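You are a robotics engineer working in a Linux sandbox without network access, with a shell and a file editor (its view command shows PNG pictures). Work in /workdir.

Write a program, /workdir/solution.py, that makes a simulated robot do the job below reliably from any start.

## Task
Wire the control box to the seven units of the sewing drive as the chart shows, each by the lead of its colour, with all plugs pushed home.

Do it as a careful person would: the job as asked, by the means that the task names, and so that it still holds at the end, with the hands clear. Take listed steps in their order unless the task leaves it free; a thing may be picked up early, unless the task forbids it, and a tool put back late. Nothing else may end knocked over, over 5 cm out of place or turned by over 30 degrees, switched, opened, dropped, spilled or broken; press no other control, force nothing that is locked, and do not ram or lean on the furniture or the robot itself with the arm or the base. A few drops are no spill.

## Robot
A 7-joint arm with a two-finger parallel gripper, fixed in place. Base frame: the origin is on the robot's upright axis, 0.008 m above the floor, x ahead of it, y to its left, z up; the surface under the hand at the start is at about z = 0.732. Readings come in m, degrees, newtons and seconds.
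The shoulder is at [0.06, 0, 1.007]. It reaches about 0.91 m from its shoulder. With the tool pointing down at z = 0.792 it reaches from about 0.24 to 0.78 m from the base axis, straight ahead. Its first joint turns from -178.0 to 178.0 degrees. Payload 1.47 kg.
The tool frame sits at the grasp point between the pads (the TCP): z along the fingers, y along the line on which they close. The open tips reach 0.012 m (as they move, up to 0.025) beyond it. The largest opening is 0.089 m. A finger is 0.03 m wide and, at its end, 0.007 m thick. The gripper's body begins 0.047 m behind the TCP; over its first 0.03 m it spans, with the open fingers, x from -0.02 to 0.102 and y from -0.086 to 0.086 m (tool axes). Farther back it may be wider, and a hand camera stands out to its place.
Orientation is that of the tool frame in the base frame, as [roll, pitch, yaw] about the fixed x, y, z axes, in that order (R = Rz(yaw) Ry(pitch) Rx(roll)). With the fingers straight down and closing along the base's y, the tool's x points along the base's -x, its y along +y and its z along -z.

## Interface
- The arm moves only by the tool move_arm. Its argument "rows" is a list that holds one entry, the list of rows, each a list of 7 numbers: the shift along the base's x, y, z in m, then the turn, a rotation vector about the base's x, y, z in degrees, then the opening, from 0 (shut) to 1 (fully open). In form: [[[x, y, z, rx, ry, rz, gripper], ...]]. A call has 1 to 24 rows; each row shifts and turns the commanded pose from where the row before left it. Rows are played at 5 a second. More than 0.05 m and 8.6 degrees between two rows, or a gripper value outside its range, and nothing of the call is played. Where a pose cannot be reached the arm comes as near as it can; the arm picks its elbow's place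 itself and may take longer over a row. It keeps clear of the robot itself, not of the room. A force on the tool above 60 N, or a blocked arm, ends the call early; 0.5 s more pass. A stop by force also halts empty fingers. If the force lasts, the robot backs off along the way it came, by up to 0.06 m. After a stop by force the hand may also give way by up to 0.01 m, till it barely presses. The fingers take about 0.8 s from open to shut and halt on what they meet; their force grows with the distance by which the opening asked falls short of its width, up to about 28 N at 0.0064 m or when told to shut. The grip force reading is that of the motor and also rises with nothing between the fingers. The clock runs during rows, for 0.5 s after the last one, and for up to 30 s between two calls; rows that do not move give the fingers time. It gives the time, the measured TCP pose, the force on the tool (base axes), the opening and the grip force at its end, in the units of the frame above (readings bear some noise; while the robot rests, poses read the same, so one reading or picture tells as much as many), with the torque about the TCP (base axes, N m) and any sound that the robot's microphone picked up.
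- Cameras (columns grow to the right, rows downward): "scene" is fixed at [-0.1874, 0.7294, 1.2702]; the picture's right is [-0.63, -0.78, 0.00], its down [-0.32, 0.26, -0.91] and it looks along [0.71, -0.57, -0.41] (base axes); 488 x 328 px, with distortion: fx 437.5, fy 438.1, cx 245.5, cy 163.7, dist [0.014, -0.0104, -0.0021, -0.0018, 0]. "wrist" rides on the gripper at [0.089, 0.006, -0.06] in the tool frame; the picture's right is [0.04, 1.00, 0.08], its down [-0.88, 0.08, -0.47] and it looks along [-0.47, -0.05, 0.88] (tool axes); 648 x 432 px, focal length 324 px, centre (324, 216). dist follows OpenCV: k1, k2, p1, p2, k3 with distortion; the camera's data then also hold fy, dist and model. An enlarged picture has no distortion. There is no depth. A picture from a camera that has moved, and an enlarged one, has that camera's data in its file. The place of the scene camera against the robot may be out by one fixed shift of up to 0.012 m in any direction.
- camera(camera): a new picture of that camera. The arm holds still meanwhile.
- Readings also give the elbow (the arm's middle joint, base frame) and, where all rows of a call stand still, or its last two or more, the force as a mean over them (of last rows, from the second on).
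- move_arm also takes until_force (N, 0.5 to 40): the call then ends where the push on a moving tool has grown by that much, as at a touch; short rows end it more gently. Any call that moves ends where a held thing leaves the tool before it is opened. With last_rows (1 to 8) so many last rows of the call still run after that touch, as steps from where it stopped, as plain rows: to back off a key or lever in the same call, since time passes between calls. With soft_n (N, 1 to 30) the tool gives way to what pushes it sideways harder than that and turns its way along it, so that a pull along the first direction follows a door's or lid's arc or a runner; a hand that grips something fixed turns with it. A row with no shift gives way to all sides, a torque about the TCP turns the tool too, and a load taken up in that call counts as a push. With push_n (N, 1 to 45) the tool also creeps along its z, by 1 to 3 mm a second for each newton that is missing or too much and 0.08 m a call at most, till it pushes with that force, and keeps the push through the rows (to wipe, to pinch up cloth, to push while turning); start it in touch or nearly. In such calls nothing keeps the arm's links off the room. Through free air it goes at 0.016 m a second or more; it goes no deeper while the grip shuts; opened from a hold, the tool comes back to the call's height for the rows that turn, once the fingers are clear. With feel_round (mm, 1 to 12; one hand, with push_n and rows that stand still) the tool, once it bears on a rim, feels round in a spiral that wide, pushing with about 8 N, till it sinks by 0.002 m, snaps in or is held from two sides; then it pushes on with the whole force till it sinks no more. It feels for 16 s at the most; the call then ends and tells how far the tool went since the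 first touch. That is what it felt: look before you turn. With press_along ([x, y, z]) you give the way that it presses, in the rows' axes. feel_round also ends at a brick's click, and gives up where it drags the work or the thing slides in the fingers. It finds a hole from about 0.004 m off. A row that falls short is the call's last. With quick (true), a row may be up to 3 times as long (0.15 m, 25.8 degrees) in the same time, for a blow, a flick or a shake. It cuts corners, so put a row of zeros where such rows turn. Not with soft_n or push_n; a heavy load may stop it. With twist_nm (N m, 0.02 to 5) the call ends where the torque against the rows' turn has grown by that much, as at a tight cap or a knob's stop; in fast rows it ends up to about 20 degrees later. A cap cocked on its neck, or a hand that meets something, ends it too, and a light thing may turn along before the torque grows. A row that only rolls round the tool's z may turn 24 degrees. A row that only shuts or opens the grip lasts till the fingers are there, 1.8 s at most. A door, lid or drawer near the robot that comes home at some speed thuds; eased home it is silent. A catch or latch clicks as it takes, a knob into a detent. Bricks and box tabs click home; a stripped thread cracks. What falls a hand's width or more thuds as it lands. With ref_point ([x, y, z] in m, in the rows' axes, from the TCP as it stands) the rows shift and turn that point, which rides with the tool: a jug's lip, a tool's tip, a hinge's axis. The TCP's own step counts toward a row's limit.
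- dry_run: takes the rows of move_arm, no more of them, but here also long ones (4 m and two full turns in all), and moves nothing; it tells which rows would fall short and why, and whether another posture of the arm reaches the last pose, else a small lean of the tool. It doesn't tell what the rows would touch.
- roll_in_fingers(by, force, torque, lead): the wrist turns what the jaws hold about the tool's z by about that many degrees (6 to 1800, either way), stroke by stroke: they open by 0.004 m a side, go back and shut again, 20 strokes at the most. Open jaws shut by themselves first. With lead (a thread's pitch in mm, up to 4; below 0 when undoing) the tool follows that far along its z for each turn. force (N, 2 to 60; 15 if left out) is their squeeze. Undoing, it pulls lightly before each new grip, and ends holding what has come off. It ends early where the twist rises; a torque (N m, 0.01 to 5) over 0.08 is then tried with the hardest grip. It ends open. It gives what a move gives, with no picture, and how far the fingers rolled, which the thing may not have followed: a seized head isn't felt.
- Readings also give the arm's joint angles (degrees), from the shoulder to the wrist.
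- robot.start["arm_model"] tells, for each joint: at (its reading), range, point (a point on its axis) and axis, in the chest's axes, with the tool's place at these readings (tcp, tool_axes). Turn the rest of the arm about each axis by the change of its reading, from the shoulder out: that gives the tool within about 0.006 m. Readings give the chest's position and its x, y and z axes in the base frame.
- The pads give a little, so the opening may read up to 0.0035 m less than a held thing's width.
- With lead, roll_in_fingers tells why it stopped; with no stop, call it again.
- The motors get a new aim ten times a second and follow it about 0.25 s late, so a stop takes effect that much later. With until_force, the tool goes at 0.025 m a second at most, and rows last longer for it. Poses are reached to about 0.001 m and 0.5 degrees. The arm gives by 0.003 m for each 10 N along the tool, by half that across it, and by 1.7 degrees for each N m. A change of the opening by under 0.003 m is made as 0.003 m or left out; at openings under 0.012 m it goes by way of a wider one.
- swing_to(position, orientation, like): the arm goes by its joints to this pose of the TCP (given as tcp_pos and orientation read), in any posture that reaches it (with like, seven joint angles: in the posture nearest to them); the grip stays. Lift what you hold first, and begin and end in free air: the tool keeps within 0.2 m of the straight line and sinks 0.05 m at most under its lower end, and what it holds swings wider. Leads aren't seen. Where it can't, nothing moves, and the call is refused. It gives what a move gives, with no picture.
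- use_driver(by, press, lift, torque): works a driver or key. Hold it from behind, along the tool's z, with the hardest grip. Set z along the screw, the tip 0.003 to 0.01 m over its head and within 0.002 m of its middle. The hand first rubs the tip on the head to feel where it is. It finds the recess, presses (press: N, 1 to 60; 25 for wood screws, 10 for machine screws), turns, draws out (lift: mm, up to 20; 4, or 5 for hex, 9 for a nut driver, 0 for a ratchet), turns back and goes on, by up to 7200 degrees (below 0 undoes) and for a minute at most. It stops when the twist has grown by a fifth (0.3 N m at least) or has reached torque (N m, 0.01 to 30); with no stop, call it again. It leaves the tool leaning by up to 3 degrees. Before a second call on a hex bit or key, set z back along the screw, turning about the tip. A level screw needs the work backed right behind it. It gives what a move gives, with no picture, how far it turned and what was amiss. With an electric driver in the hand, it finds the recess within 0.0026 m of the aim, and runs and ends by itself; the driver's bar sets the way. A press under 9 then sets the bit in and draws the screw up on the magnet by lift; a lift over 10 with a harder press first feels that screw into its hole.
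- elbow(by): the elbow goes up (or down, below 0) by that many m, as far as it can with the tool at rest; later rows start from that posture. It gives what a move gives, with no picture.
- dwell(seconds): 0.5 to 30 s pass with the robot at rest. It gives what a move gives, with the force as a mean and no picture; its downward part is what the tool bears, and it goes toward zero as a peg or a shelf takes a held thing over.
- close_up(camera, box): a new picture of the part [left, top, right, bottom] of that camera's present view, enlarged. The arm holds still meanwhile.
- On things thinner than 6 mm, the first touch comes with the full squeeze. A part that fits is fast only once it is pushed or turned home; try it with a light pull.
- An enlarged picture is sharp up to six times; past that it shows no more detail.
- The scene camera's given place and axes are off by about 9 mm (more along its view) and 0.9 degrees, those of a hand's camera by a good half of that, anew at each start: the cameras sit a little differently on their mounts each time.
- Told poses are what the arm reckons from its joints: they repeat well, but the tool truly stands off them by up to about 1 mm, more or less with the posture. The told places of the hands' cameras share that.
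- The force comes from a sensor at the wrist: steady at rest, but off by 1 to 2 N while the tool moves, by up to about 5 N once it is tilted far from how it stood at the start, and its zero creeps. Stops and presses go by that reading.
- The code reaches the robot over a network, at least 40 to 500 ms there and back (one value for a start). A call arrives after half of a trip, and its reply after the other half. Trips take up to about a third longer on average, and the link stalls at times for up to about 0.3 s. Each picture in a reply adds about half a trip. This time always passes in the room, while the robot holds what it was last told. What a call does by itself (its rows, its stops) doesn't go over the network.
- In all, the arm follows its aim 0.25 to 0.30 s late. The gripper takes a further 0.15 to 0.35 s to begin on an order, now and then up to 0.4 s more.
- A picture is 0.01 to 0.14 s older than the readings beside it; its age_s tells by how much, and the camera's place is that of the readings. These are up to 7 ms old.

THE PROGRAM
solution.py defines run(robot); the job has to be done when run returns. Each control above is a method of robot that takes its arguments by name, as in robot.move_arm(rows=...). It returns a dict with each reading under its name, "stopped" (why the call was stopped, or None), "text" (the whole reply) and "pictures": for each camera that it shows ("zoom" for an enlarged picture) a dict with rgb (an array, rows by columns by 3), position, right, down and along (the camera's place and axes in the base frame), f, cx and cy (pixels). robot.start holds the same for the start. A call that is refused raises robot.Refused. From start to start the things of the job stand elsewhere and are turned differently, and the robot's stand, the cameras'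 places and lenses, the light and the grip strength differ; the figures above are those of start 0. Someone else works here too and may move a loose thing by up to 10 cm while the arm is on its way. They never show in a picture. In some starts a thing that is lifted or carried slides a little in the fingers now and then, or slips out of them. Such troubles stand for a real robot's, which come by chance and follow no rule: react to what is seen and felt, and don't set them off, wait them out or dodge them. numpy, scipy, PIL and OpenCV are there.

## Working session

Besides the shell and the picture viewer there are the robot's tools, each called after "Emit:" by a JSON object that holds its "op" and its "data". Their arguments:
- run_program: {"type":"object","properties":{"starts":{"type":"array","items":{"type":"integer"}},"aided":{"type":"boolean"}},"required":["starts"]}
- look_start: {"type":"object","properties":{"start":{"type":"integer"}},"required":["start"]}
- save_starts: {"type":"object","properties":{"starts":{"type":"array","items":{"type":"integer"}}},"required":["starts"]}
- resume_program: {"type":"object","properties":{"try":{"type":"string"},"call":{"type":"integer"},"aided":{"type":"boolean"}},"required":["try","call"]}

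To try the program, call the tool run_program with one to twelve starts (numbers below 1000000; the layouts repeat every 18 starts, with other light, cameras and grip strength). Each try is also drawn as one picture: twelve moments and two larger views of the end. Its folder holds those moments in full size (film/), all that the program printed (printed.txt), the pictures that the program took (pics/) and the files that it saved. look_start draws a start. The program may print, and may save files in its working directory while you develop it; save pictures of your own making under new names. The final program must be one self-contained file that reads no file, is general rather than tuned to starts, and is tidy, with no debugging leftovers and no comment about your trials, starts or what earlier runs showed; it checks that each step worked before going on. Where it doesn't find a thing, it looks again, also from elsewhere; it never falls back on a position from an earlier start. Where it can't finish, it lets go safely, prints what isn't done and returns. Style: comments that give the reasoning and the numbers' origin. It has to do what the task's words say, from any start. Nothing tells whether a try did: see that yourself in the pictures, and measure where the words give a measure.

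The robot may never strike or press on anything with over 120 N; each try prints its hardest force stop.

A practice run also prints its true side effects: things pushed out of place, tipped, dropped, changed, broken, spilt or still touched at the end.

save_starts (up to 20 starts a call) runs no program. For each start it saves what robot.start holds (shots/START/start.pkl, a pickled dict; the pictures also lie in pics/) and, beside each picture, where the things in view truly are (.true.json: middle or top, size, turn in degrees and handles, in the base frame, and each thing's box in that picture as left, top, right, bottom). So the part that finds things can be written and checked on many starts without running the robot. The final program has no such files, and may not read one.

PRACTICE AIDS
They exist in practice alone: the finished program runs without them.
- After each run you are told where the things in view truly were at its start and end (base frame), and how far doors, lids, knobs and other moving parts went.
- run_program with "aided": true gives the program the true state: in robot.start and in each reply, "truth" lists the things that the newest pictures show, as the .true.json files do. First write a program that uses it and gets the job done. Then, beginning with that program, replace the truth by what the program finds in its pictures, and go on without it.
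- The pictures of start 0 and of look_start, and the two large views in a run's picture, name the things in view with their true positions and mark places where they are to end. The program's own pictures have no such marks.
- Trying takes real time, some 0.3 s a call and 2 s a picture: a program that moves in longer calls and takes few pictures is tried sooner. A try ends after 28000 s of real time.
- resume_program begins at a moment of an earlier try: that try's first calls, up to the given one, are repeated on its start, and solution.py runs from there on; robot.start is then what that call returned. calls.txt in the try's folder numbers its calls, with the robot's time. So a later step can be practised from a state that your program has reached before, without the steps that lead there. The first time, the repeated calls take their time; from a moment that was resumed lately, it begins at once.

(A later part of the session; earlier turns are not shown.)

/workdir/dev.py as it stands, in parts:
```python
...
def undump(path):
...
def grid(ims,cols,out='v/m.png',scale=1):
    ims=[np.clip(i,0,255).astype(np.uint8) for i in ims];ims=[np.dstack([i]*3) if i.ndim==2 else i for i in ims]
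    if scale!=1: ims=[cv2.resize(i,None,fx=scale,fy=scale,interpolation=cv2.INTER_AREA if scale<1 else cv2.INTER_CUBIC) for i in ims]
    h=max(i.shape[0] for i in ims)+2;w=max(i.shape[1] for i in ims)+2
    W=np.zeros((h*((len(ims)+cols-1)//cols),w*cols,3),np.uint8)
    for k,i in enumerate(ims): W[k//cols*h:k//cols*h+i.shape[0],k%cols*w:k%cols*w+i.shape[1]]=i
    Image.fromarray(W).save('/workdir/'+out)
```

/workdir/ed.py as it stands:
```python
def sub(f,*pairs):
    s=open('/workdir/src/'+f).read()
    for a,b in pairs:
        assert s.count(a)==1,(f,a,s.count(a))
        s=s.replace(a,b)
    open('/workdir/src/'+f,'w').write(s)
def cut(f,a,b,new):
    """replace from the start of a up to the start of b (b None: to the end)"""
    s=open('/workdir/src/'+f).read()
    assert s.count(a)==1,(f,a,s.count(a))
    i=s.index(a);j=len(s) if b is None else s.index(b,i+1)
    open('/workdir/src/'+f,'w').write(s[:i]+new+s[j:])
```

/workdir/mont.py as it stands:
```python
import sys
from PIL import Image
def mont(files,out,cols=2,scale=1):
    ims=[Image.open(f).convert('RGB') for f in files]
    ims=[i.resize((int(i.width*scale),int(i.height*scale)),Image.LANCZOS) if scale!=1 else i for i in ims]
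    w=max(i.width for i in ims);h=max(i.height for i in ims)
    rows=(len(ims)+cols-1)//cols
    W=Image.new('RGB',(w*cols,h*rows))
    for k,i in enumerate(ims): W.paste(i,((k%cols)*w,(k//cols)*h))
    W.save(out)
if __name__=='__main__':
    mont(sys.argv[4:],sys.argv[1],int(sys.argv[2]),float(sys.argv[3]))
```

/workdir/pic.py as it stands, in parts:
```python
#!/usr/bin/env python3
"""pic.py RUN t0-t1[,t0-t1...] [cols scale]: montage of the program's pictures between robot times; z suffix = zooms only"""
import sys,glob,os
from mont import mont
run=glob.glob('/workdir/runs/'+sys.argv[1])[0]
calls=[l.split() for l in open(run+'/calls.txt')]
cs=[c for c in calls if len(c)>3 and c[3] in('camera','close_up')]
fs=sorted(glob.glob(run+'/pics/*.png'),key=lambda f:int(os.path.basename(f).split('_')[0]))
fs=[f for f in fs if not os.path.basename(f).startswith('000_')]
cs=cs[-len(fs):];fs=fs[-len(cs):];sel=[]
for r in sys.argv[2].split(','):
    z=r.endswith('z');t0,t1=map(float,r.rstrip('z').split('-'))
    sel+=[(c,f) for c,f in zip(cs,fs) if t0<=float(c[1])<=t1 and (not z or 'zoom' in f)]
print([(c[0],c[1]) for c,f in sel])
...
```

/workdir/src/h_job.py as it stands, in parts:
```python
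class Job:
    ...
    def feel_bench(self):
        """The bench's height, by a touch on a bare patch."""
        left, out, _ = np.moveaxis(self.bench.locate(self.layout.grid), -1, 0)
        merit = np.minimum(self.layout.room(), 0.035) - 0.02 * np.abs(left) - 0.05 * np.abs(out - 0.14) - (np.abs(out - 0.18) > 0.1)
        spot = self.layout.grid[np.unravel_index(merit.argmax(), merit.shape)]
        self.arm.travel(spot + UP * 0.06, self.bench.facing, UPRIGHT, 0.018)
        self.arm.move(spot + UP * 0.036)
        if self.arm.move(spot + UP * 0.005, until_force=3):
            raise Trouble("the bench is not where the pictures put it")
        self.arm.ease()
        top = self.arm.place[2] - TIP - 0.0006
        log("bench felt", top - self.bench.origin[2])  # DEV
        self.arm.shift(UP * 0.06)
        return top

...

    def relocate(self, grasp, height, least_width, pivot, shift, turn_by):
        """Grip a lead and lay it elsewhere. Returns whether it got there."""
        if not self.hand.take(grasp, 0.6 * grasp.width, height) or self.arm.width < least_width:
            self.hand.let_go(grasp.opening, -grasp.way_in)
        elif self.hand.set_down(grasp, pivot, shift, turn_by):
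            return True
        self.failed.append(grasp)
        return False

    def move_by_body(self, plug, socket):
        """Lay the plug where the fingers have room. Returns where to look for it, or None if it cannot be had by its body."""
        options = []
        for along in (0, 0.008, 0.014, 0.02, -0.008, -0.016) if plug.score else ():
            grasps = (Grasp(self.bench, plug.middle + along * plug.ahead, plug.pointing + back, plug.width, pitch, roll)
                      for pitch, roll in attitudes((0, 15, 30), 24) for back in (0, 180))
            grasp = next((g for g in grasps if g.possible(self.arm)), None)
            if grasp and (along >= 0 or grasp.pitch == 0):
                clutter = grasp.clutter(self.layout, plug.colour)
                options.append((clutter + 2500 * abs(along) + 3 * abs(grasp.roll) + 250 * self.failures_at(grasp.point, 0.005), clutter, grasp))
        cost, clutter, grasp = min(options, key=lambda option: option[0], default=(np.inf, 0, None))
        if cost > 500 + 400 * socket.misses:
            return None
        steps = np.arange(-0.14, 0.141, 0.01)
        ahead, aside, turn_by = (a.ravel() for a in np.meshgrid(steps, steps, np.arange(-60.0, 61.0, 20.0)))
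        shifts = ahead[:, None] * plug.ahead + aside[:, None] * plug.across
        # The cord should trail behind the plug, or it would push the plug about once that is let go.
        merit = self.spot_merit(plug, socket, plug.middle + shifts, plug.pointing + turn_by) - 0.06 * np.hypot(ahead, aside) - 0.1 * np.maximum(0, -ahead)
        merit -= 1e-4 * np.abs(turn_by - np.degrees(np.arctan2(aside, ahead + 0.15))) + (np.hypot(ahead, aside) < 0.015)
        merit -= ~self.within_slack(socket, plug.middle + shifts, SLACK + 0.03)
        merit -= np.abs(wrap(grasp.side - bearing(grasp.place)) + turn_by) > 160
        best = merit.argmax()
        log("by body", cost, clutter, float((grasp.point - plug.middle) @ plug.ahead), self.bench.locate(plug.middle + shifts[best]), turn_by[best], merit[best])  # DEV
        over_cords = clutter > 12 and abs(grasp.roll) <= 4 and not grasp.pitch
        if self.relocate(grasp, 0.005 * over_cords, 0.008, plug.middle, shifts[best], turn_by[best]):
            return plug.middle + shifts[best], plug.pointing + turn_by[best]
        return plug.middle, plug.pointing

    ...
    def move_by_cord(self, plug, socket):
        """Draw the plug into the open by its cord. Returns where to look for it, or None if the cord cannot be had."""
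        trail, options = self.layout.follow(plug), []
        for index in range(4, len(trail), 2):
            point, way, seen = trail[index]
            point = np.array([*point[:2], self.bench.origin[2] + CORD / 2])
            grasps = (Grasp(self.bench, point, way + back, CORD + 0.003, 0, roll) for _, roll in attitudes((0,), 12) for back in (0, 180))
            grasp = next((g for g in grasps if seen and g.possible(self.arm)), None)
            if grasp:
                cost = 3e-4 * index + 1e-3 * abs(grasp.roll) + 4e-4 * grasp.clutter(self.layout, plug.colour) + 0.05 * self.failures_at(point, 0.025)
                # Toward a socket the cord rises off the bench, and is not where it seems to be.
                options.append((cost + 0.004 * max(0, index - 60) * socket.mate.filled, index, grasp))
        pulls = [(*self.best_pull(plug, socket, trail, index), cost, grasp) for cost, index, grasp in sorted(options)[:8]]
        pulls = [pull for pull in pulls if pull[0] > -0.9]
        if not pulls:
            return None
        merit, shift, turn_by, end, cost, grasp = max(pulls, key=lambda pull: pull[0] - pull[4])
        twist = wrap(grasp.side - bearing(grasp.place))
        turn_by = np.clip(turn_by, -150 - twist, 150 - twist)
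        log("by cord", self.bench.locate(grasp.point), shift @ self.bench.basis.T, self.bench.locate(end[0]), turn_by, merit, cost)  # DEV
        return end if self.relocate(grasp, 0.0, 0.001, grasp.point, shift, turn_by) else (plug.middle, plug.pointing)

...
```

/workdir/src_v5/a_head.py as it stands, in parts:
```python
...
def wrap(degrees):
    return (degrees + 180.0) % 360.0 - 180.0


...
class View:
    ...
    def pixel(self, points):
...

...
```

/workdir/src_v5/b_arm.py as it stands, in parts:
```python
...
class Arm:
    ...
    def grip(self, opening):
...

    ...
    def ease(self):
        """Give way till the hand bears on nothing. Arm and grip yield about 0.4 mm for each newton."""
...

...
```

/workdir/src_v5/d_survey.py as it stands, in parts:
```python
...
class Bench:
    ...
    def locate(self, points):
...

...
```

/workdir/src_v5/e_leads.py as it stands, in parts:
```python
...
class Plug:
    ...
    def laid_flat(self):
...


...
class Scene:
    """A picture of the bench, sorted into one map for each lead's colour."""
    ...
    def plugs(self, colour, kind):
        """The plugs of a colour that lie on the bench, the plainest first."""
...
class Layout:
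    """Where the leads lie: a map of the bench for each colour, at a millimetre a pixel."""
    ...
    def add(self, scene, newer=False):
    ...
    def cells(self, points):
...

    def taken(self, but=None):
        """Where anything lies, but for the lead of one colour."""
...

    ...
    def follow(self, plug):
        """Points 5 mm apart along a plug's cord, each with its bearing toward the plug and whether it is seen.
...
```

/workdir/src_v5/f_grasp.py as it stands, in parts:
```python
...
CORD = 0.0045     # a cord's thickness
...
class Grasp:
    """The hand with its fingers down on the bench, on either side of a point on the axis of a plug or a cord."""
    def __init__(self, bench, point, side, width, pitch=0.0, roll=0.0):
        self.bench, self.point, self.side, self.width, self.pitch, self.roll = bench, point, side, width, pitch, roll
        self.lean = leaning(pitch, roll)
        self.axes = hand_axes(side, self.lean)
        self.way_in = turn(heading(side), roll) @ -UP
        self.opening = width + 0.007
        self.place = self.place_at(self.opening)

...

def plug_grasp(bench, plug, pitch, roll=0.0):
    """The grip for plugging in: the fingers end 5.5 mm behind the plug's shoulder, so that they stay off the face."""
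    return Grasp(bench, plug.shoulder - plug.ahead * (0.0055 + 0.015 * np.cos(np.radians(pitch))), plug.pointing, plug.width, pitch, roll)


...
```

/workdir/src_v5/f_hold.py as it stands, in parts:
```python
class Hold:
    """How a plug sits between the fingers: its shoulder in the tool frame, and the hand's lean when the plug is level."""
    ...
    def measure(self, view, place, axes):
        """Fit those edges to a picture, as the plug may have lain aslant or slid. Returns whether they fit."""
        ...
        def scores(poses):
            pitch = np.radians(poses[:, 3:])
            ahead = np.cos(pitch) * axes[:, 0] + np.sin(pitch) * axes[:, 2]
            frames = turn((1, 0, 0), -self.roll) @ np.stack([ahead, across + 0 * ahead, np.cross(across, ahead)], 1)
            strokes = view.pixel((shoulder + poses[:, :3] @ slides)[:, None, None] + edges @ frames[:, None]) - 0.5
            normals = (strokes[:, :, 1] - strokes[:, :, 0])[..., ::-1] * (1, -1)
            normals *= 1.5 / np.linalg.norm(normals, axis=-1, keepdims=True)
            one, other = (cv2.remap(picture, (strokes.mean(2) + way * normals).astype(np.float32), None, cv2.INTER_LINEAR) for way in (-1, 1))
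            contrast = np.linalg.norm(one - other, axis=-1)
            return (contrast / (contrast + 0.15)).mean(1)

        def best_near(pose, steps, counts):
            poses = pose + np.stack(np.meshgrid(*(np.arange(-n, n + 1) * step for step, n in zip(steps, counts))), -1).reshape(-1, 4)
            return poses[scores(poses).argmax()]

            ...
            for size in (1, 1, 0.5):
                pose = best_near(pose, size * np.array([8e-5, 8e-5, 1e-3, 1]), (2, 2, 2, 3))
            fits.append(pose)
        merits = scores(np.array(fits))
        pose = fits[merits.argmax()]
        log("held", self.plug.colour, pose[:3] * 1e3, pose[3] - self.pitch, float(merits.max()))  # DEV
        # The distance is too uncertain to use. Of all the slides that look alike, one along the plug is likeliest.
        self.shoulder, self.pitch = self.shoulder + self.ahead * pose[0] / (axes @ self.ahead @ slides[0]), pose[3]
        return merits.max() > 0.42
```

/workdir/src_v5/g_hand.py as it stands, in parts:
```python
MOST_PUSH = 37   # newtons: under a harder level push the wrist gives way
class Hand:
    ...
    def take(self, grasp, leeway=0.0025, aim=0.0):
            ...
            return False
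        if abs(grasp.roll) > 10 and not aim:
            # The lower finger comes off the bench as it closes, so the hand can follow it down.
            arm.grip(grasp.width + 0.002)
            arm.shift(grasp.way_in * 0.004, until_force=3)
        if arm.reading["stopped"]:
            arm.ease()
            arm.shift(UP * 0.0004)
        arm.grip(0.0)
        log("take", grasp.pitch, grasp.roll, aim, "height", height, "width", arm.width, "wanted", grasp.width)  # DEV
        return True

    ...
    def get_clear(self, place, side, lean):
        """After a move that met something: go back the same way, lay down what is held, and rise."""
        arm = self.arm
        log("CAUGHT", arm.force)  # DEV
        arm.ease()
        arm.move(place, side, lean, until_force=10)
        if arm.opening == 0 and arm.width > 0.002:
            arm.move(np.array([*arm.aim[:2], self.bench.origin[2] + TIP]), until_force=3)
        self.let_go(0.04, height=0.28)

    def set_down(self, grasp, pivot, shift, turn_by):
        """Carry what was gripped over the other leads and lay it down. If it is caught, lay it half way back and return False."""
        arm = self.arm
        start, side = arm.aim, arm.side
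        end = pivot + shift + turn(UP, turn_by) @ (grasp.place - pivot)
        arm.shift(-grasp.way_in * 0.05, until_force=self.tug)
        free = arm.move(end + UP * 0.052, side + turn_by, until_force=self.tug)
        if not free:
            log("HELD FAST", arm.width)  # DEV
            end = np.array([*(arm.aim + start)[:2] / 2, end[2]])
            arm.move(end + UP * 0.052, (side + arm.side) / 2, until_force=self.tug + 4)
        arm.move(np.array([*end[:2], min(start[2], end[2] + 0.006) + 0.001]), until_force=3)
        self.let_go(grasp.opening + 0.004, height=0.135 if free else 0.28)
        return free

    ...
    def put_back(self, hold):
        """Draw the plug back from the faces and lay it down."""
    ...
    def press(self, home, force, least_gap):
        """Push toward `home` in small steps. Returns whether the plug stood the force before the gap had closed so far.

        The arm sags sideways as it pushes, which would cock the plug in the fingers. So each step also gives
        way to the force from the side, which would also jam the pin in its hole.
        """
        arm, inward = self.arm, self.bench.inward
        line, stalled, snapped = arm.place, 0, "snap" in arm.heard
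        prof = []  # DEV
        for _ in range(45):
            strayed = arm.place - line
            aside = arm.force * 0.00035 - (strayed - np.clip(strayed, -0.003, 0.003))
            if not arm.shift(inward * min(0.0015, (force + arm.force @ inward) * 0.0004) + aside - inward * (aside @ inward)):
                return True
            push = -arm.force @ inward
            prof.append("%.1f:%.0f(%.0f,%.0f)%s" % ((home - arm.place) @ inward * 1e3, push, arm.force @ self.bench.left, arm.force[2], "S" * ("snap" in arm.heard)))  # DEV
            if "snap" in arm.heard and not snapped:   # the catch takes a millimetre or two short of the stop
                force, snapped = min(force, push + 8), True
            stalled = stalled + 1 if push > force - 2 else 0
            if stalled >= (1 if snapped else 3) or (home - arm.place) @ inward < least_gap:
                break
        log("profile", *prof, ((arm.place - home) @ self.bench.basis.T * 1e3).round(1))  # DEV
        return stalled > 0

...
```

View /workdir/v/m.png

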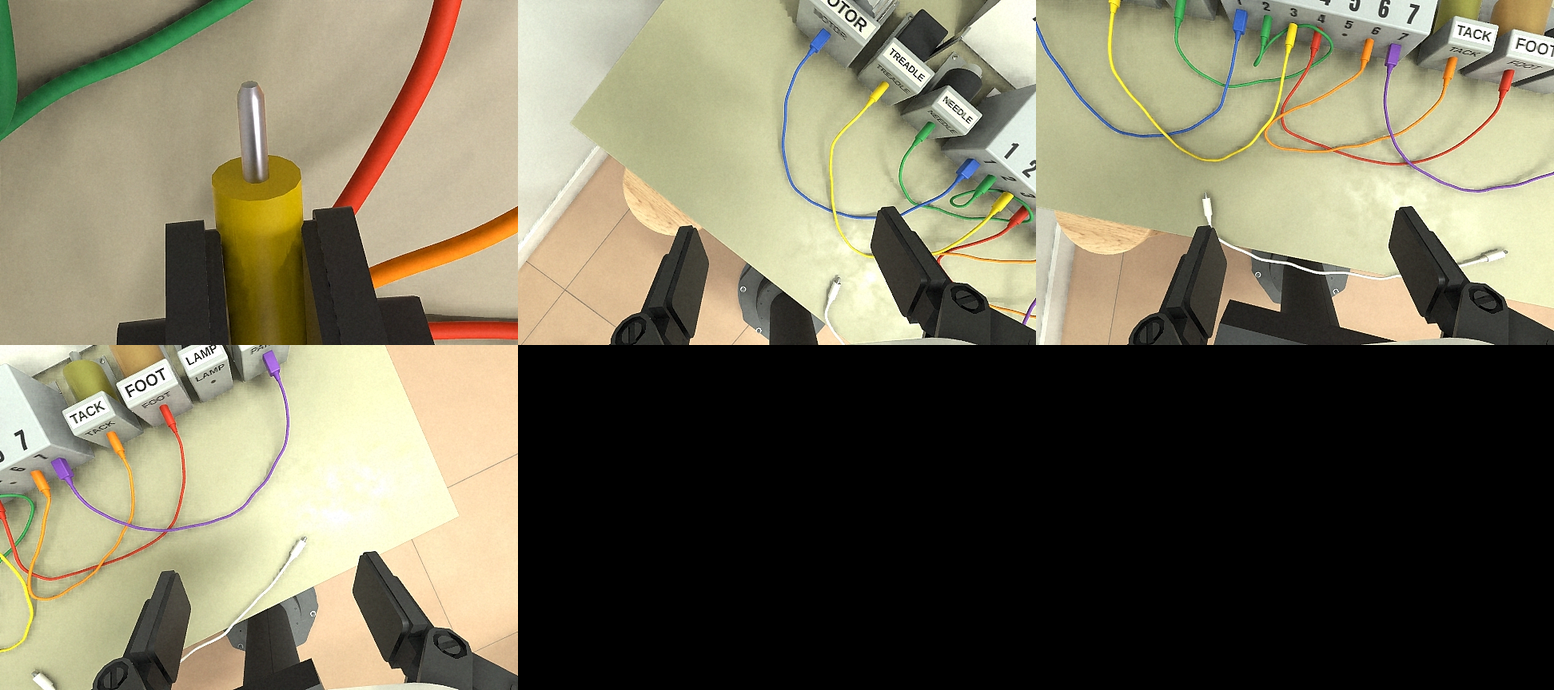

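```bash
cd /workdir && ./lg 034_start41 150 | grep -v "^plan\|^plug in\|^RESULT\|^spread\|^chart\|^bench" | sed -n 18,95p
```

```text
HELD FAST 0.0037
close green []
close green [([-0.1986, 0.1006, 0.006], -57, 0.48, 0)]
take 7 0 0.0 height 0.0007 width 0.0111 wanted 0.0113
CARRY HIGH 0.0111 [2.6, -3.7, -2.0]
CARRY FAILED 0.0111 stopped in row 1: the force on the tool changed by as much as was asked; the commanded pose now lies on the row's line, as far alo
===== 411.9 the unit for port 6 orange
close orange [([-0.117, 0.0594, 0.006], -69, 0.95, 0)]
take 7 0 0.0 height 0.0008 width 0.0111 wanted 0.0113
===== 479.7 port 2 green
close green []
close green []
===== 496.9 port 6 orange
close orange [([0.2591, 0.1418, 0.006], 87, 0.93, 0)]
take 7 0 0.0 height 0.0007 width 0.0111 wanted 0.0113
===== 573.6 port 2 green
close green []
close green []
by cord [0.076, 0.1156, 0.0022] [-0.2196, -0.0132, 0.0] [-0.0675, 0.1111, 0.003] 12.4117 0.034 0.0114
take 0 0 0.0 height 0.0008 width 0.0037 wanted 0.0075
HELD FAST 0.0037
close green []
close green []
close green []
close green []
by cord [-0.1701, 0.1279, 0.0022] [0.1176, -0.0241, 0.0] [-0.0985, 0.112, 0.003] -45.1671 0.0305 0.0988
take 0 0 0.0 height 0.0011 width 0.0056 wanted 0.0075
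HELD FAST 0.0056
close green []
close green []
close green []
close green []
by cord [0.1019, 0.088, 0.0022] [0.1001, 0.0661, 0.0] [0.0863, 0.1157, 0.003] 39.464 0.0337 0.006
take 0 0 0.0 height 0.0007 width 0.003 wanted 0.0075
HELD FAST 0.003
close green []
close green []
close green []
close green []
===== 780.5 the unit for port 1 blue
close blue [([0.3334, 0.0829, 0.006], 81, 1.0, 0)]
take 13 0 0.0 height 0.0006 width 0.0141 wanted 0.014
===== 851.4 port 1 blue
close blue [([-0.0726, 0.1934, 0.006], -113, 0.87, 0)]
take 7 0 0.0 height 0.0073 width 0 wanted 0.014
close blue [([-0.0685, 0.194, 0.006], -112, 0.9, 0)]
by body 51.0 1 0.02 [-0.0608, 0.1049, 0.006] 60.0 0.0182
take 0 0 0.0 height 0.0009 width 0.0144 wanted 0.014
close blue [([-0.0622, 0.1255, 0.006], -56, 0.98, 0)]
by cord [0.099, 0.1426, 0.0022] [0.2087, 0.0696, 0.0] [0.1396, 0.1641, 0.006] 31.9971 0.0253 0.0102
take 0 0 0.0 height 0.0015 width 0.0037 wanted 0.0075
close blue [([0.1484, 0.1536, 0.006], -68, 1.0, 0)]
take 7 0 0.0 height 0.0007 width 0.0144 wanted 0.014
===== 1009.5 port 2 green
close green []
close green []
===== 1025.8 port 2 green
close green []
close green []
by cord [0.0601, 0.1683, 0.0022] [0.0036, -0.0599, 0.0] [-0.144, 0.1163, 0.003] -10.6238 -0.0049 0.015
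take 0 0 0.0 height 0.001 width 0.0033 wanted 0.0075
close green []
close green [([-0.1702, 0.1099, 0.006], -66, 0.6, 0)]
by body 68.0 18 0.02 [-0.2075, 0.1919, 0.006] -40.0 0.0237
take 0 0 0.005 height 0.0054 width 0.0111 wanted 0.0113
HELD FAST 0.0111
close green []
close green []
close green []
close green []
by cord [0.0605, 0.1426, 0.0022] [0.0126, -0.0379, 0.0] [-0.1614, 0.1291, 0.003] -0.3908 0.0003 0.0156
take 0 0 0.0 height 0.0009 width 0.003 wanted 0.0075
close green [([-0.1772, 0.1252, 0.006], -77, 0.66, 0)]
by cord [0.0553, 0.1472, 0.0022] [0.0036, -0.0599, 0.0] [-0.1384, 0.1402, 0.006] -0.1948 0.0077 0.0144
take 0 0 0.0 height 0.0007 width 0.0 wanted 0.0075
close green [([-0.177, 0.124, 0.006], -77, 0.62, 0)]
by body 160 160 0.0 [-0.2224, 0.1851, 0.006] -20.0 0.0248
take 0 0 0.005 height 0.0053 width 0.0107 wanted 0.0113
```

```bash
cd /workdir && python3 pic.py 034_start41 305-420,570-640,1020-1110z,1290-1500 5 0.5
```

```text
[('205', '313.3'), ('207', '316.0'), ('209', '318.8'), ('211', '325.2'), ('225', '365.1'), ('226', '365.6'), ('249', '406.6'), ('251', '409.2'), ('253', '412.0'), ('353', '570.9'), ('355', '573.9'), ('358', '584.0'), ('359', '584.4'), ('378', '625.3'), ('379', '625.8'), ('383', '634.6'), ('385', '637.3'), ('387', '639.9'), ('613', '1033.3'), ('614', '1033.8'), ('627', '1063.3'), ('628', '1063.8'), ('641', '1095.1'), ('642', '1095.6'), ('759', '1327.3'), ('761', '1330.1'), ('763', '1332.9'), ('765', '1337.3'), ('783', '1364.8'), ('795', '1389.2'), ('803', '1404.4'), ('836', '1444.3'), ('838', '1446.9'), ('840', '1449.5'), ('843', '1458.4'), ('861', '1485.3')]
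```

View /workdir/v/m.png

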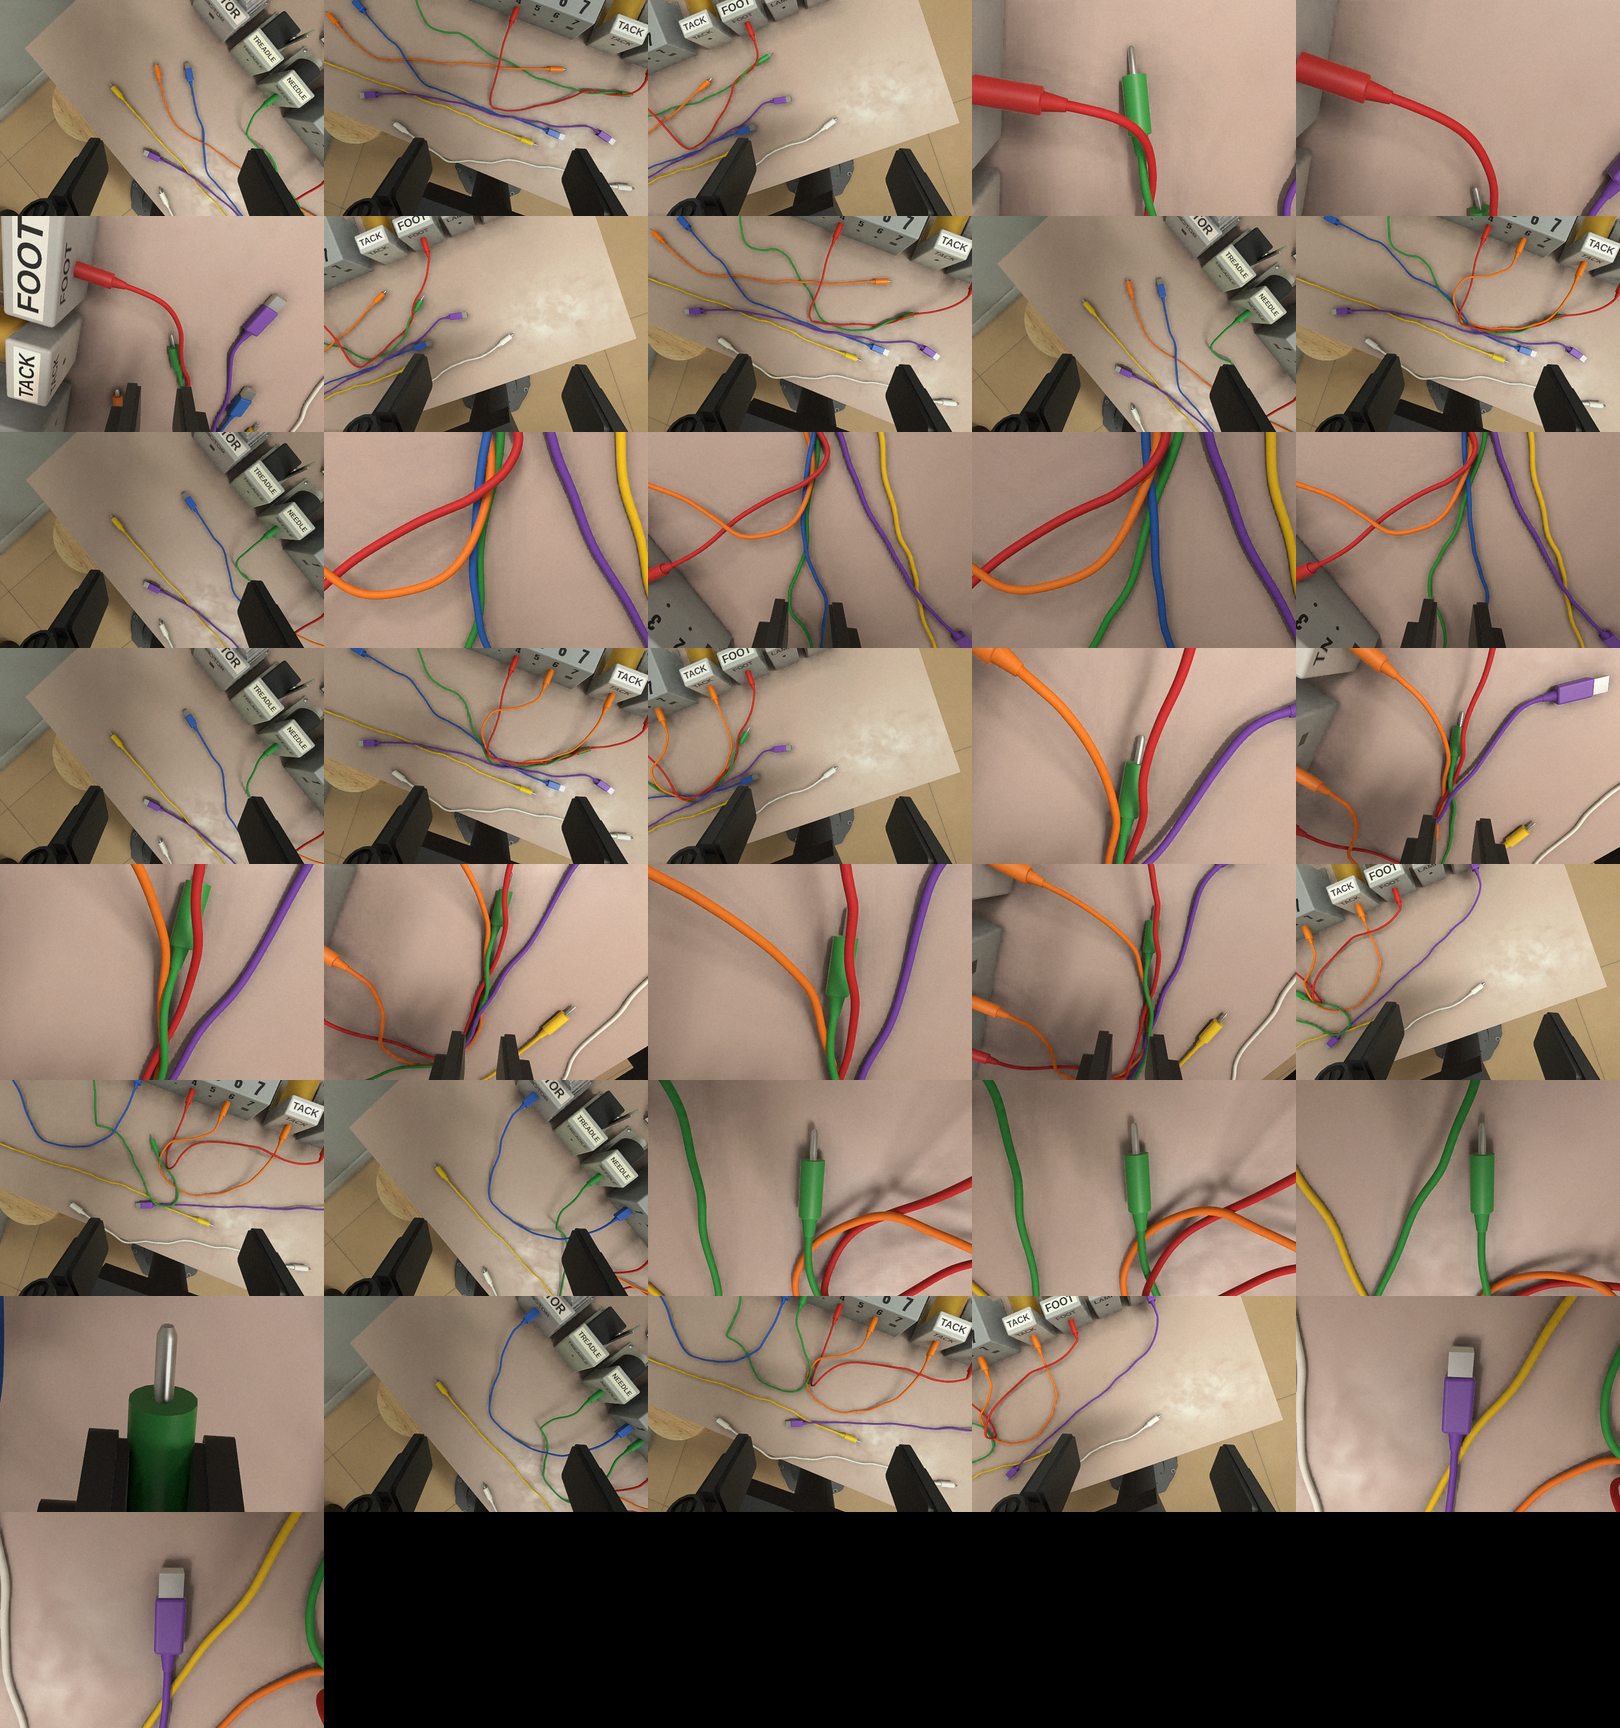

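```bash
cd /workdir && cat > /tmp/e.py <<'E'
from ed import *
sub('f_hold.py',("""            contrast = np.linalg.norm(one - other, axis=-1)
            return (contrast / (contrast + 0.15)).mean(1)
""","""            contrast = np.linalg.norm(one - other, axis=-1)
            # The lower rim of an end face that is seen edge on would count the upper one twice. Small tilts are likelier than large.
            facing = np.einsum("pek,pk->pe", view.place - points[:, :, 0], ahead) / np.linalg.norm(view.place - shoulder)
            weights = np.where(edges[:, :, 2].max(1) < -1e-4, np.clip(facing / 0.15 - 1, 0, 1), 1.0)
            return np.average(contrast / (contrast + 0.15), 1, weights) - 0.002 * np.maximum(0, np.abs(poses[:, 3] - self.pitch) - 4)
"""),("""            strokes = view.pixel((shoulder + poses[:, :3] @ slides)[:, None, None] + edges @ frames[:, None]) - 0.5
""","""            points = (shoulder + poses[:, :3] @ slides)[:, None, None] + edges @ frames[:, None]
            strokes = view.pixel(points) - 0.5
"""))
E
python3 -c "import sys;sys.path.insert(0,'.');exec(open('/tmp/e.py').read())"
cat > t41.py <<'E'
exec(open('dev.py').read())
from multiprocessing import Pool
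cv2.setNumThreads(1)
jobs=[]
for d in sorted(glob.glob('runs/034*')+glob.glob('runs/025*')+glob.glob('runs/022*')):
    L=open(d+'/log.txt').read().split('\n')
    hs=[(i,l) for i,l in enumerate(L) if l.startswith('held')]
    fs=sorted(glob.glob(d+'/hand*.pkl'))
    for (i,l),f in zip(hs,fs):
        j=next(k for k in range(i,len(L)) if L[k].startswith(('RESULT','=====','plug in')) or k==len(L)-1)
        pi=next(L[k] for k in range(i,0,-1) if L[k].startswith('plug in'))
        jobs.append((f,l,len([x for x in L[i:j] if x.startswith('profile')]),float(pi.split()[-1])))
def work(j):
    global log
    out=[]
    log=lambda *a: out.append(a)
    view,place,axes,sh,ahead,plug,name=undump(j[0])
    if not hasattr(plug,'roll'): plug.roll=0
    h=Hold(plug,sh,np.degrees(np.arctan2(ahead[2],ahead[0])),j[3] if plug.kind=='flat' else 0); p0=h.pitch; h.measure(view,place,axes)
    return out[0],p0
with Pool(8) as p: R=p.map(work,jobs)
for j,(r,p0) in zip(jobs,R):
    old=float(j[1].split()[-2])
    if abs(old-r[3])>2.1 or abs(r[3])>6: print(j[0][5:-4],round(p0),j[1][5:],j[2],'->',r[2].round(2),round(r[3],1),round(r[4],3))
print(len(R),min(r[0][4] for r in R))
E
nproc; time OMP_NUM_THREADS=1 python3 t41.py
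```

```text
2
022_start11/hand000098 19 blue [0.24, 0.46, 1.0] 1.5 0.7532 3 -> [0.   0.46 1.  ] 4.5 0.761
022_start11/hand000217 7 blue [0.0, 0.58, 1.0] 6.5 0.6092 2 -> [0.   0.58 1.  ] 6.5 0.604
022_start13/hand000758 7 orange [0.56, 0.25, -0.5] 11.0 0.6878 3 -> [ 0.56  0.25 -0.5 ] 11.0 0.674
022_start15/hand002242 7 purple [-1.2, -1.15, -1.5] 24.5 0.5871 9 -> [-0.72 -1.15 -1.5 ] 18.0 0.559
022_start16/hand000765 7 yellow [-0.08, 0.25, 0.5] 6.5 0.7228 3 -> [-0.08  0.25  0.5 ] 6.5 0.716
022_start17/hand000495 7 blue [-1.32, -0.33, 1.0] 21.0 0.7242 3 -> [-0.72 -0.33  1.  ] 13.0 0.724
022_start5/hand001083 7 green [-0.6, 0.67, 0.0] 14.0 0.6617 3 -> [-0.56  0.71  1.  ] 14.0 0.641
022_start5/hand001356 7 blue [-1.12, 0.5, -4.0] 18.0 0.7264 15 -> [-0.92  0.5  -4.  ] 15.0 0.711
022_start9/hand001364 7 purple [-3.68, -0.17, 6.0] -25.5 0.4168 0 -> [-5.84 -0.13  6.  ] -14.0 0.411
025_start19/hand000542 17 blue [-0.52, -0.71, 0.5] 1.5 0.6582 3 -> [-0.88 -0.67  1.  ] 6.5 0.666
025_start20/hand000234 7 orange [0.24, 0.04, -1.0] 7.5 0.6737 3 -> [ 0.24  0.04 -1.  ] 7.0 0.667
025_start27/hand000834 7 blue [-0.04, -0.17, 0.0] 9.0 0.6508 2 -> [-0.04 -0.16  0.  ] 9.0 0.647
025_start29/hand000089 19 blue [0.08, -0.04, -0.5] 1.5 0.711 2 -> [-0.2  0.   0.5] 6.0 0.715
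025_start29/hand000207 7 blue [0.24, 0.67, 0.5] 6.5 0.6067 2 -> [0.24 0.67 0.5 ] 6.5 0.602
025_start30/hand001101 34 blue [0.88, 0.17, 0.0] 0.5 0.7489 3 -> [ 0.68  0.17 -1.  ] 4.0 0.745
025_start31/hand000149 17 green [0.64, 0.25, 1.0] 8.5 0.6432 2 -> [0.68 0.25 1.  ] 8.0 0.629
025_start35/hand000472 7 blue [-0.04, -0.08, -0.5] 8.0 0.6961 2 -> [-0.04 -0.08 -0.5 ] 8.0 0.688
034_start37/hand000139 22 blue [0.48, -0.17, 0.0] 5.5 0.6479 2 -> [ 0.64 -0.16  0.  ] 2.5 0.701
034_start37/hand000804 7 orange [-1.84, 0.12, -4.0] -8.0 0.7225 7 -> [-1.84  0.12 -4.  ] -8.0 0.714
034_start39/hand000947 19 blue [0.44, -0.58, 0.0] 1.0 0.641 2 -> [ 0.16 -0.58  0.5 ] 4.5 0.656
034_start42/hand000821 7 yellow [-0.4, -0.54, -0.5] 14.0 0.6096 3 -> [-0.36 -0.54  0.  ] 13.5 0.588
034_start42/hand001448 7 purple [-0.72, -0.21, -1.0] 21.0 0.6061 11 -> [-0.2  -0.21  0.5 ] 11.5 0.589
034_start43/hand000647 19 blue [0.84, 0.04, 0.0] 1.0 0.7313 2 -> [0.64 0.08 0.5 ] 3.5 0.751
034_start47/hand000087 19 blue [0.04, -0.12, 0.0] 2.0 0.7205 2 -> [-0.24 -0.08  0.5 ] 5.5 0.729
034_start47/hand000193 7 blue [-1.08, 0.21, 0.0] 6.5 0.627 2 -> [-1.08  0.21  0.  ] 6.5 0.622
034_start53/hand000502 7 blue [-2.36, 0.04, 1.0] 12.0 0.6853 2 -> [-2.32  0.04  1.  ] 11.5 0.668
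034_start53/hand000987 7 white [-0.88, -0.5, 0.0] 13.0 0.6439 3 -> [-0.88 -0.5   0.  ] 13.0 0.624
520 0.4107654427707587
real	2m4.266s
user	3m45.253s
sys	0m17.968s
```

```bash
cd /workdir && cat > /tmp/e.py <<'E'
from ed import *
sub('f_hold.py',("""            weights = np.where(edges[:, :, 2].max(1) < -1e-4, np.clip(facing / 0.15 - 1, 0, 1), 1.0)
            return np.average(contrast / (contrast + 0.15), 1, weights) - 0.002""","""            contrast[(edges[:, :, 2].max(1) < -1e-4) & (facing < 0.09)] = 0.1
            return (contrast / (contrast + 0.15)).mean(1) - 0.002"""))
E
python3 -c "import sys;sys.path.insert(0,'.');exec(open('/tmp/e.py').read())"; sed -i 's/Pool(8)/Pool(2)/' t41.py;  OMP_NUM_THREADS=1 python3 t41.py
```

```text
022_start11/hand000217 7 blue [0.0, 0.58, 1.0] 6.5 0.6092 2 -> [0.   0.58 1.  ] 6.5 0.604
022_start13/hand000758 7 orange [0.56, 0.25, -0.5] 11.0 0.6878 3 -> [ 0.56  0.25 -0.5 ] 11.0 0.674
022_start13/hand000957 28 blue [-0.52, 0.17, -0.5] 3.5 0.7313 3 -> [-0.24  0.17  0.  ] -1.0 0.676
022_start15/hand002242 7 purple [-1.2, -1.15, -1.5] 24.5 0.5871 9 -> [ 0.92 -0.99  1.5 ] -15.0 0.47
022_start16/hand000765 7 yellow [-0.08, 0.25, 0.5] 6.5 0.7228 3 -> [-0.08  0.25  0.5 ] 6.5 0.718
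022_start17/hand000495 7 blue [-1.32, -0.33, 1.0] 21.0 0.7242 3 -> [-0.68 -0.33  1.  ] 12.5 0.712
022_start5/hand001083 7 green [-0.6, 0.67, 0.0] 14.0 0.6617 3 -> [-0.56  0.67  0.5 ] 13.5 0.642
022_start5/hand001356 7 blue [-1.12, 0.5, -4.0] 18.0 0.7264 15 -> [-0.68  0.46 -4.  ] 12.0 0.673
022_start9/hand001364 7 purple [-3.68, -0.17, 6.0] -25.5 0.4168 0 -> [-5.84 -0.13  6.  ] -14.0 0.411
025_start20/hand000234 7 orange [0.24, 0.04, -1.0] 7.5 0.6737 3 -> [ 0.24  0.04 -1.  ] 7.0 0.667
025_start27/hand000834 7 blue [-0.04, -0.17, 0.0] 9.0 0.6508 2 -> [-0.04 -0.16  0.  ] 9.0 0.641
025_start29/hand000207 7 blue [0.24, 0.67, 0.5] 6.5 0.6067 2 -> [0.24 0.67 0.5 ] 6.5 0.602
025_start30/hand001101 34 blue [0.88, 0.17, 0.0] 0.5 0.7489 3 -> [ 0.68  0.17 -1.  ] 4.0 0.682
025_start31/hand000149 17 green [0.64, 0.25, 1.0] 8.5 0.6432 2 -> [0.64 0.25 1.  ] 8.5 0.623
025_start35/hand000472 7 blue [-0.04, -0.08, -0.5] 8.0 0.6961 2 -> [-0.04 -0.08 -0.5 ] 8.0 0.688
034_start37/hand000139 22 blue [0.48, -0.17, 0.0] 5.5 0.6479 2 -> [ 0.64 -0.16  0.  ] 2.5 0.646
034_start37/hand000804 7 orange [-1.84, 0.12, -4.0] -8.0 0.7225 7 -> [-1.84  0.12 -4.  ] -8.0 0.714
034_start42/hand000821 7 yellow [-0.4, -0.54, -0.5] 14.0 0.6096 3 -> [-0.4  -0.54 -0.5 ] 14.0 0.59
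034_start42/hand001448 7 purple [-0.72, -0.21, -1.0] 21.0 0.6061 11 -> [ 0.28 -0.21 -0.5 ] 4.5 0.55
034_start47/hand000193 7 blue [-1.08, 0.21, 0.0] 6.5 0.627 2 -> [-1.08  0.21  0.  ] 6.5 0.622
034_start53/hand000502 7 blue [-2.36, 0.04, 1.0] 12.0 0.6853 2 -> [-2.32  0.04  1.  ] 11.5 0.67
034_start53/hand000987 7 white [-0.88, -0.5, 0.0] 13.0 0.6439 3 -> [-0.88 -0.5   0.  ] 13.0 0.626
520 0.41076539039611815
```

```bash
cd /workdir && cat > t42.py <<'E'
exec(open('dev.py').read())
ims=[]
for f in "022_start13/hand000957 022_start15/hand002242 022_start17/hand000495 022_start5/hand001356 034_start42/hand001448 034_start42/hand001062".split():
    view,place,axes,sh,ahead,plug,name=undump('runs/'+f+'.pkl'); ims.append(view.rgb[:,150:500])
grid(ims,3)
E
python3 t42.py
```

```text
(no output)
```

View /workdir/v/m.png

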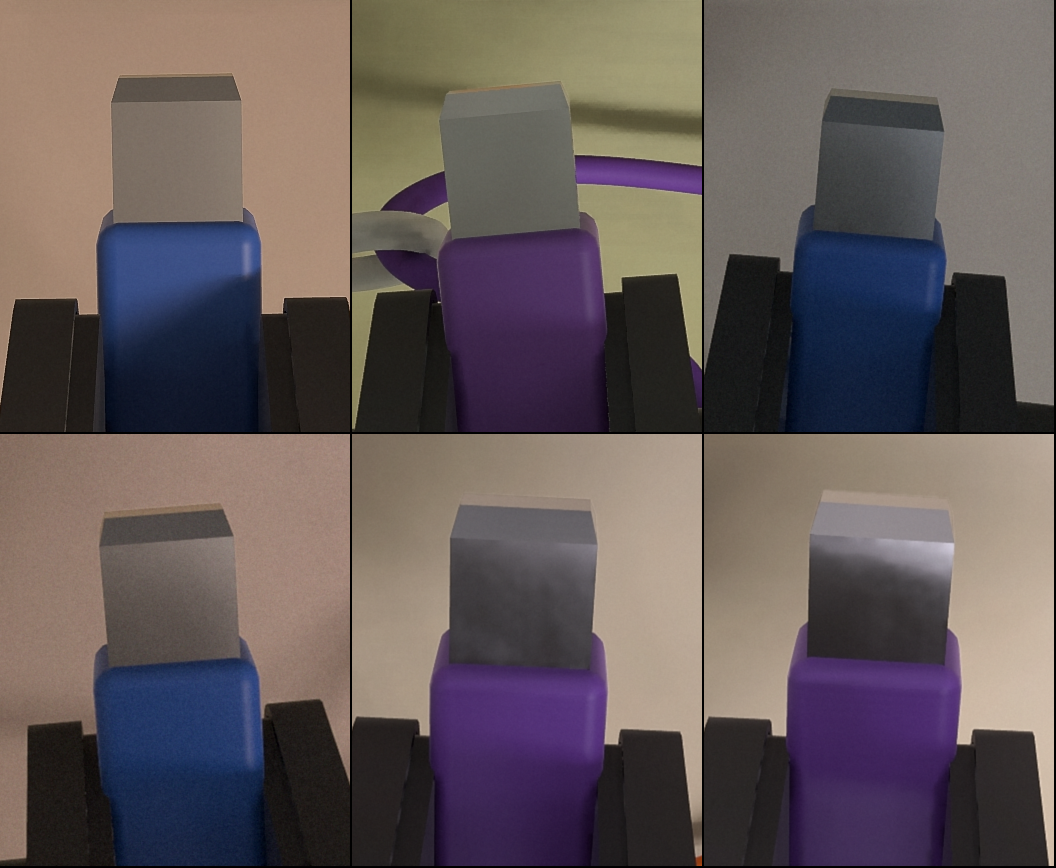

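```bash
cd /workdir && cat > /tmp/e.py <<'E'
from ed import *
sub('f_hold.py',("return merits.max() > 0.42","return merits.max() > 0.5   # edges that are all in place give 0.55 to 0.8"))
sub('f_grasp.py',("""        self.opening = width + 0.007
        self.place""","""        self.opening, self.closing = width + 0.007, 0.0
        self.place"""),
("""def plug_grasp(bench, plug, pitch, roll=0.0):
    \"\"\"The grip for plugging in: the fingers end 5.5 mm behind the plug's shoulder, so that they stay off the face.\"\"\"
    return Grasp(bench, plug.shoulder - plug.ahead * (0.0055 + 0.015 * np.cos(np.radians(pitch))), plug.pointing, plug.width, pitch, roll)
""","""def body_grasp(bench, plug, point, side, pitch, roll):
    \"\"\"A grasp on a plug's body. Told to shut, fingers that slip off would ride over it and wedge it hard against the bench.\"\"\"
    grasp = Grasp(bench, point, side, plug.width, pitch, roll)
    grasp.closing = min(plug.width, plug.laid_flat().width) - 0.0025
    return grasp


def plug_grasp(bench, plug, pitch, roll=0.0):
    \"\"\"The grip for plugging in: the fingers end 5.5 mm behind the plug's shoulder, so that they stay off the face.\"\"\"
    return body_grasp(bench, plug, plug.shoulder - plug.ahead * (0.0055 + 0.015 * np.cos(np.radians(pitch))), plug.pointing, pitch, roll)
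"""))
sub('g_hand.py',("""        arm.grip(0.0)
        log("take\"""","""        arm.grip(grasp.closing)
        log("take\""""),
("if arm.opening == 0 and arm.width > 0.002:","if arm.width > arm.opening + 0.0015:"),
("stalled = stalled + 1 if push > force - 2 else 0","stalled = stalled + 1 if push > min(force - 2, MOST_PUSH - 4) else 0"),
("""        arm.ease()
        if "snap" not in arm.heard:   # a plug""","""        arm.ease()
        if "snap" not in arm.heard and (home - arm.place) @ self.bench.inward > 0.6 * hold.plug.pin:   # it is jammed in the mouth
            self.put_back(hold)
            return False
        if "snap" not in arm.heard:   # a plug"""),
("""until_force=self.tug)
        reaching =""","""until_force=self.tug)
        arm.opening = 0.0   # off the bench, the full squeeze
        reaching ="""))
sub('h_job.py',("def relocate(self, grasp, height, least_width, pivot, shift, turn_by):","def relocate(self, grasp, height, pivot, shift, turn_by):"),
("self.arm.width < least_width:","self.arm.width < grasp.closing + 0.001:"),
("self.relocate(grasp, 0.005 * over_cords, 0.008, plug.middle,","self.relocate(grasp, CORD * over_cords, plug.middle,"),
("self.relocate(grasp, 0.0, 0.001, grasp.point,","self.relocate(grasp, 0.0, grasp.point,"))
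E
python3 -c "import sys;sys.path.insert(0,'.');exec(open('/tmp/e.py').read())"; cat resume_tail.py; cat resume_body.py; cat resume.txt
```

```text
def run(robot):
    import pickle, glob, json
    RUN, T = open('/workdir/resume.txt').read().split()[:2]
    def conv(o):
        if isinstance(o,list): return [conv(a) for a in o]
        if isinstance(o,dict):
            d={k:conv(a) for k,a in o.items() if k!='__c'}
            if '__c' in o:
                x=object.__new__(globals()[o['__c']]);x.__dict__.update(d);return x
            return d
        return o
    f=min(glob.glob(f'/workdir/runs/{RUN}/stock*.pkl'),key=lambda f:abs(int(f[-10:-4])-float(T)))
    views,bench,pal,S=conv(pickle.load(open(f,'rb')))
    st=pickle.load(open(sorted(glob.glob('/workdir/shots/*/start.pkl'))[0],'rb'))
    now=dict(robot.move_arm(rows=[[[0]*6+[1]]]));now['pictures']=robot.camera(camera='wrist')['pictures'];now['arm_model']=st['arm_model']
    robot.start.update(now)
    job=Job(robot);arm=job.arm
    arm.side=bearing(arm.place)+wrap(arm.side-bearing(arm.place));arm.note_pose()
    v=views[0];arm.fix=np.concatenate([v.told_axes.T@(v.place-v.told_place),Rotation.from_matrix(v.told_axes.T@v.axes).as_rotvec()])
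    job.bench,job.palette=bench,pal
    job.sockets=[Socket(n,p,c,k,np.sign((p-arm.shoulder)@bench.left)) for n,p,c,k,fl in S]
    for s,x in zip(job.sockets,S): s.filled=x[4]
    for a,b in zip(job.sockets[::2],job.sockets[1::2]): a.mate,b.mate=b,a
    job.hand=Hand(arm,bench);job.prepare=lambda:None
    exec(open('/workdir/resume_body.py').read(),{**globals(),**locals()})
for s in job.sockets:
    if s.name=='port 4': s.filled=True; s.doubts=2
job.take_stock(job.overview())
s=job.sockets[0]; hand=job.hand
plug=max(job.loose['blue'],key=lambda p:p.middle@bench.left)
plug=job.look_closely(s,plug.middle,plug.pointing)
def snap():
    arm.look(arm.place+arm.axes@np.array([0.025,0,0.03]),2.2); robot.close_up(camera='scene',box=[80,90,380,290])
MODE=open('/workdir/resume.txt').read().split()[2]
for k in range(2):
    way=-1
    if MODE=='sleeve':
        pt=plug.middle-plug.ahead*0.030
        a,b=Grasp(bench,pt,plug.pointing,0.009,0,-24*way),Grasp(bench,pt,plug.pointing,0.006,0,53*way)
        hand.take(a,0.004)
    else:
        a,b=Grasp(bench,plug.middle,plug.pointing,0.0115),Grasp(bench,plug.middle,plug.pointing,0.008,0,52*way)
        hand.take(a,0.012,0.009)
    snap()
    arm.shift(UP*0.02); arm.move(b.place+UP*0.02,lean=b.lean); snap()
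    arm.move(b.place+UP*0.3-plug.ahead*0.08,until_force=8); snap()
    arm.move(b.place+UP*0.02,until_force=8); arm.zero_force(); arm.move(b.place,until_force=3); snap()
    aside=unit(b.way_in*(-1,-1,0))
    arm.grip(b.opening); arm.shift(aside*0.018+UP*0.001,until_force=5)
    hand.let_go(b.opening,unit(UP+aside))
    plug=job.look_closely(s,plug.middle,plug.pointing); robot.close_up(camera='scene',box=[80,90,380,290])
    if plug.roll!=90: break
025_start25 2231 sleeve
```

```bash
cd /workdir && sed -i 's/self.arm.width < grasp.closing + 0.001:/self.arm.width < grasp.closing + 0.0013:/' src/h_job.py && cat > t43.py <<'E'
exec(open('dev.py').read())
ims=[]
for t in ('001574','001835','002016','002196','002377'):
    views,bench,pal,S=undump('runs/034_start42/stock%s.pkl'%t)
    scenes=[Scene(v,bench,pal) for v in views]; L=Layout(bench)
    for s in scenes: L.add(s)
    ps=sorted([p for s in scenes for p in s.plugs('purple','flat') if bench.locate(p.middle)[0]>-.3],key=lambda p:-p.score)
    im=np.dstack([L.maps['purple']*255,L.taken('purple')*100,(L.detail==0)*80]).astype(np.uint8)
    if ps:
        p=ps[0]; tr=L.follow(p); print(t,bench.locate(p.middle),wrap(p.pointing-bench.facing),p.score,len(tr))
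        for q,_,_ in tr:
            r,c=L.cells(q); cv2.circle(im,(int(c),int(r)),1,(0,255,255),-1)
    ims.append(im[:,150:750])
grid(ims,2)
E
python3 t43.py
```

```text
001574 [-0.0796  0.0277  0.006 ] 25.132626850710494 0.8008620738983154 78
001835 [-0.1959  0.2661  0.006 ] 57.132626850710494 0.4835115969181061 78
002016 [-0.089   0.2732  0.006 ] -77.8673731492895 0.9077906608581543 0
002196 [-0.0888  0.2764  0.006 ] -86.8673731492895 0.9172419905662537 0
002377 [-0.0932  0.2837  0.006 ] -87.8673731492895 0.9156041145324707 0
```

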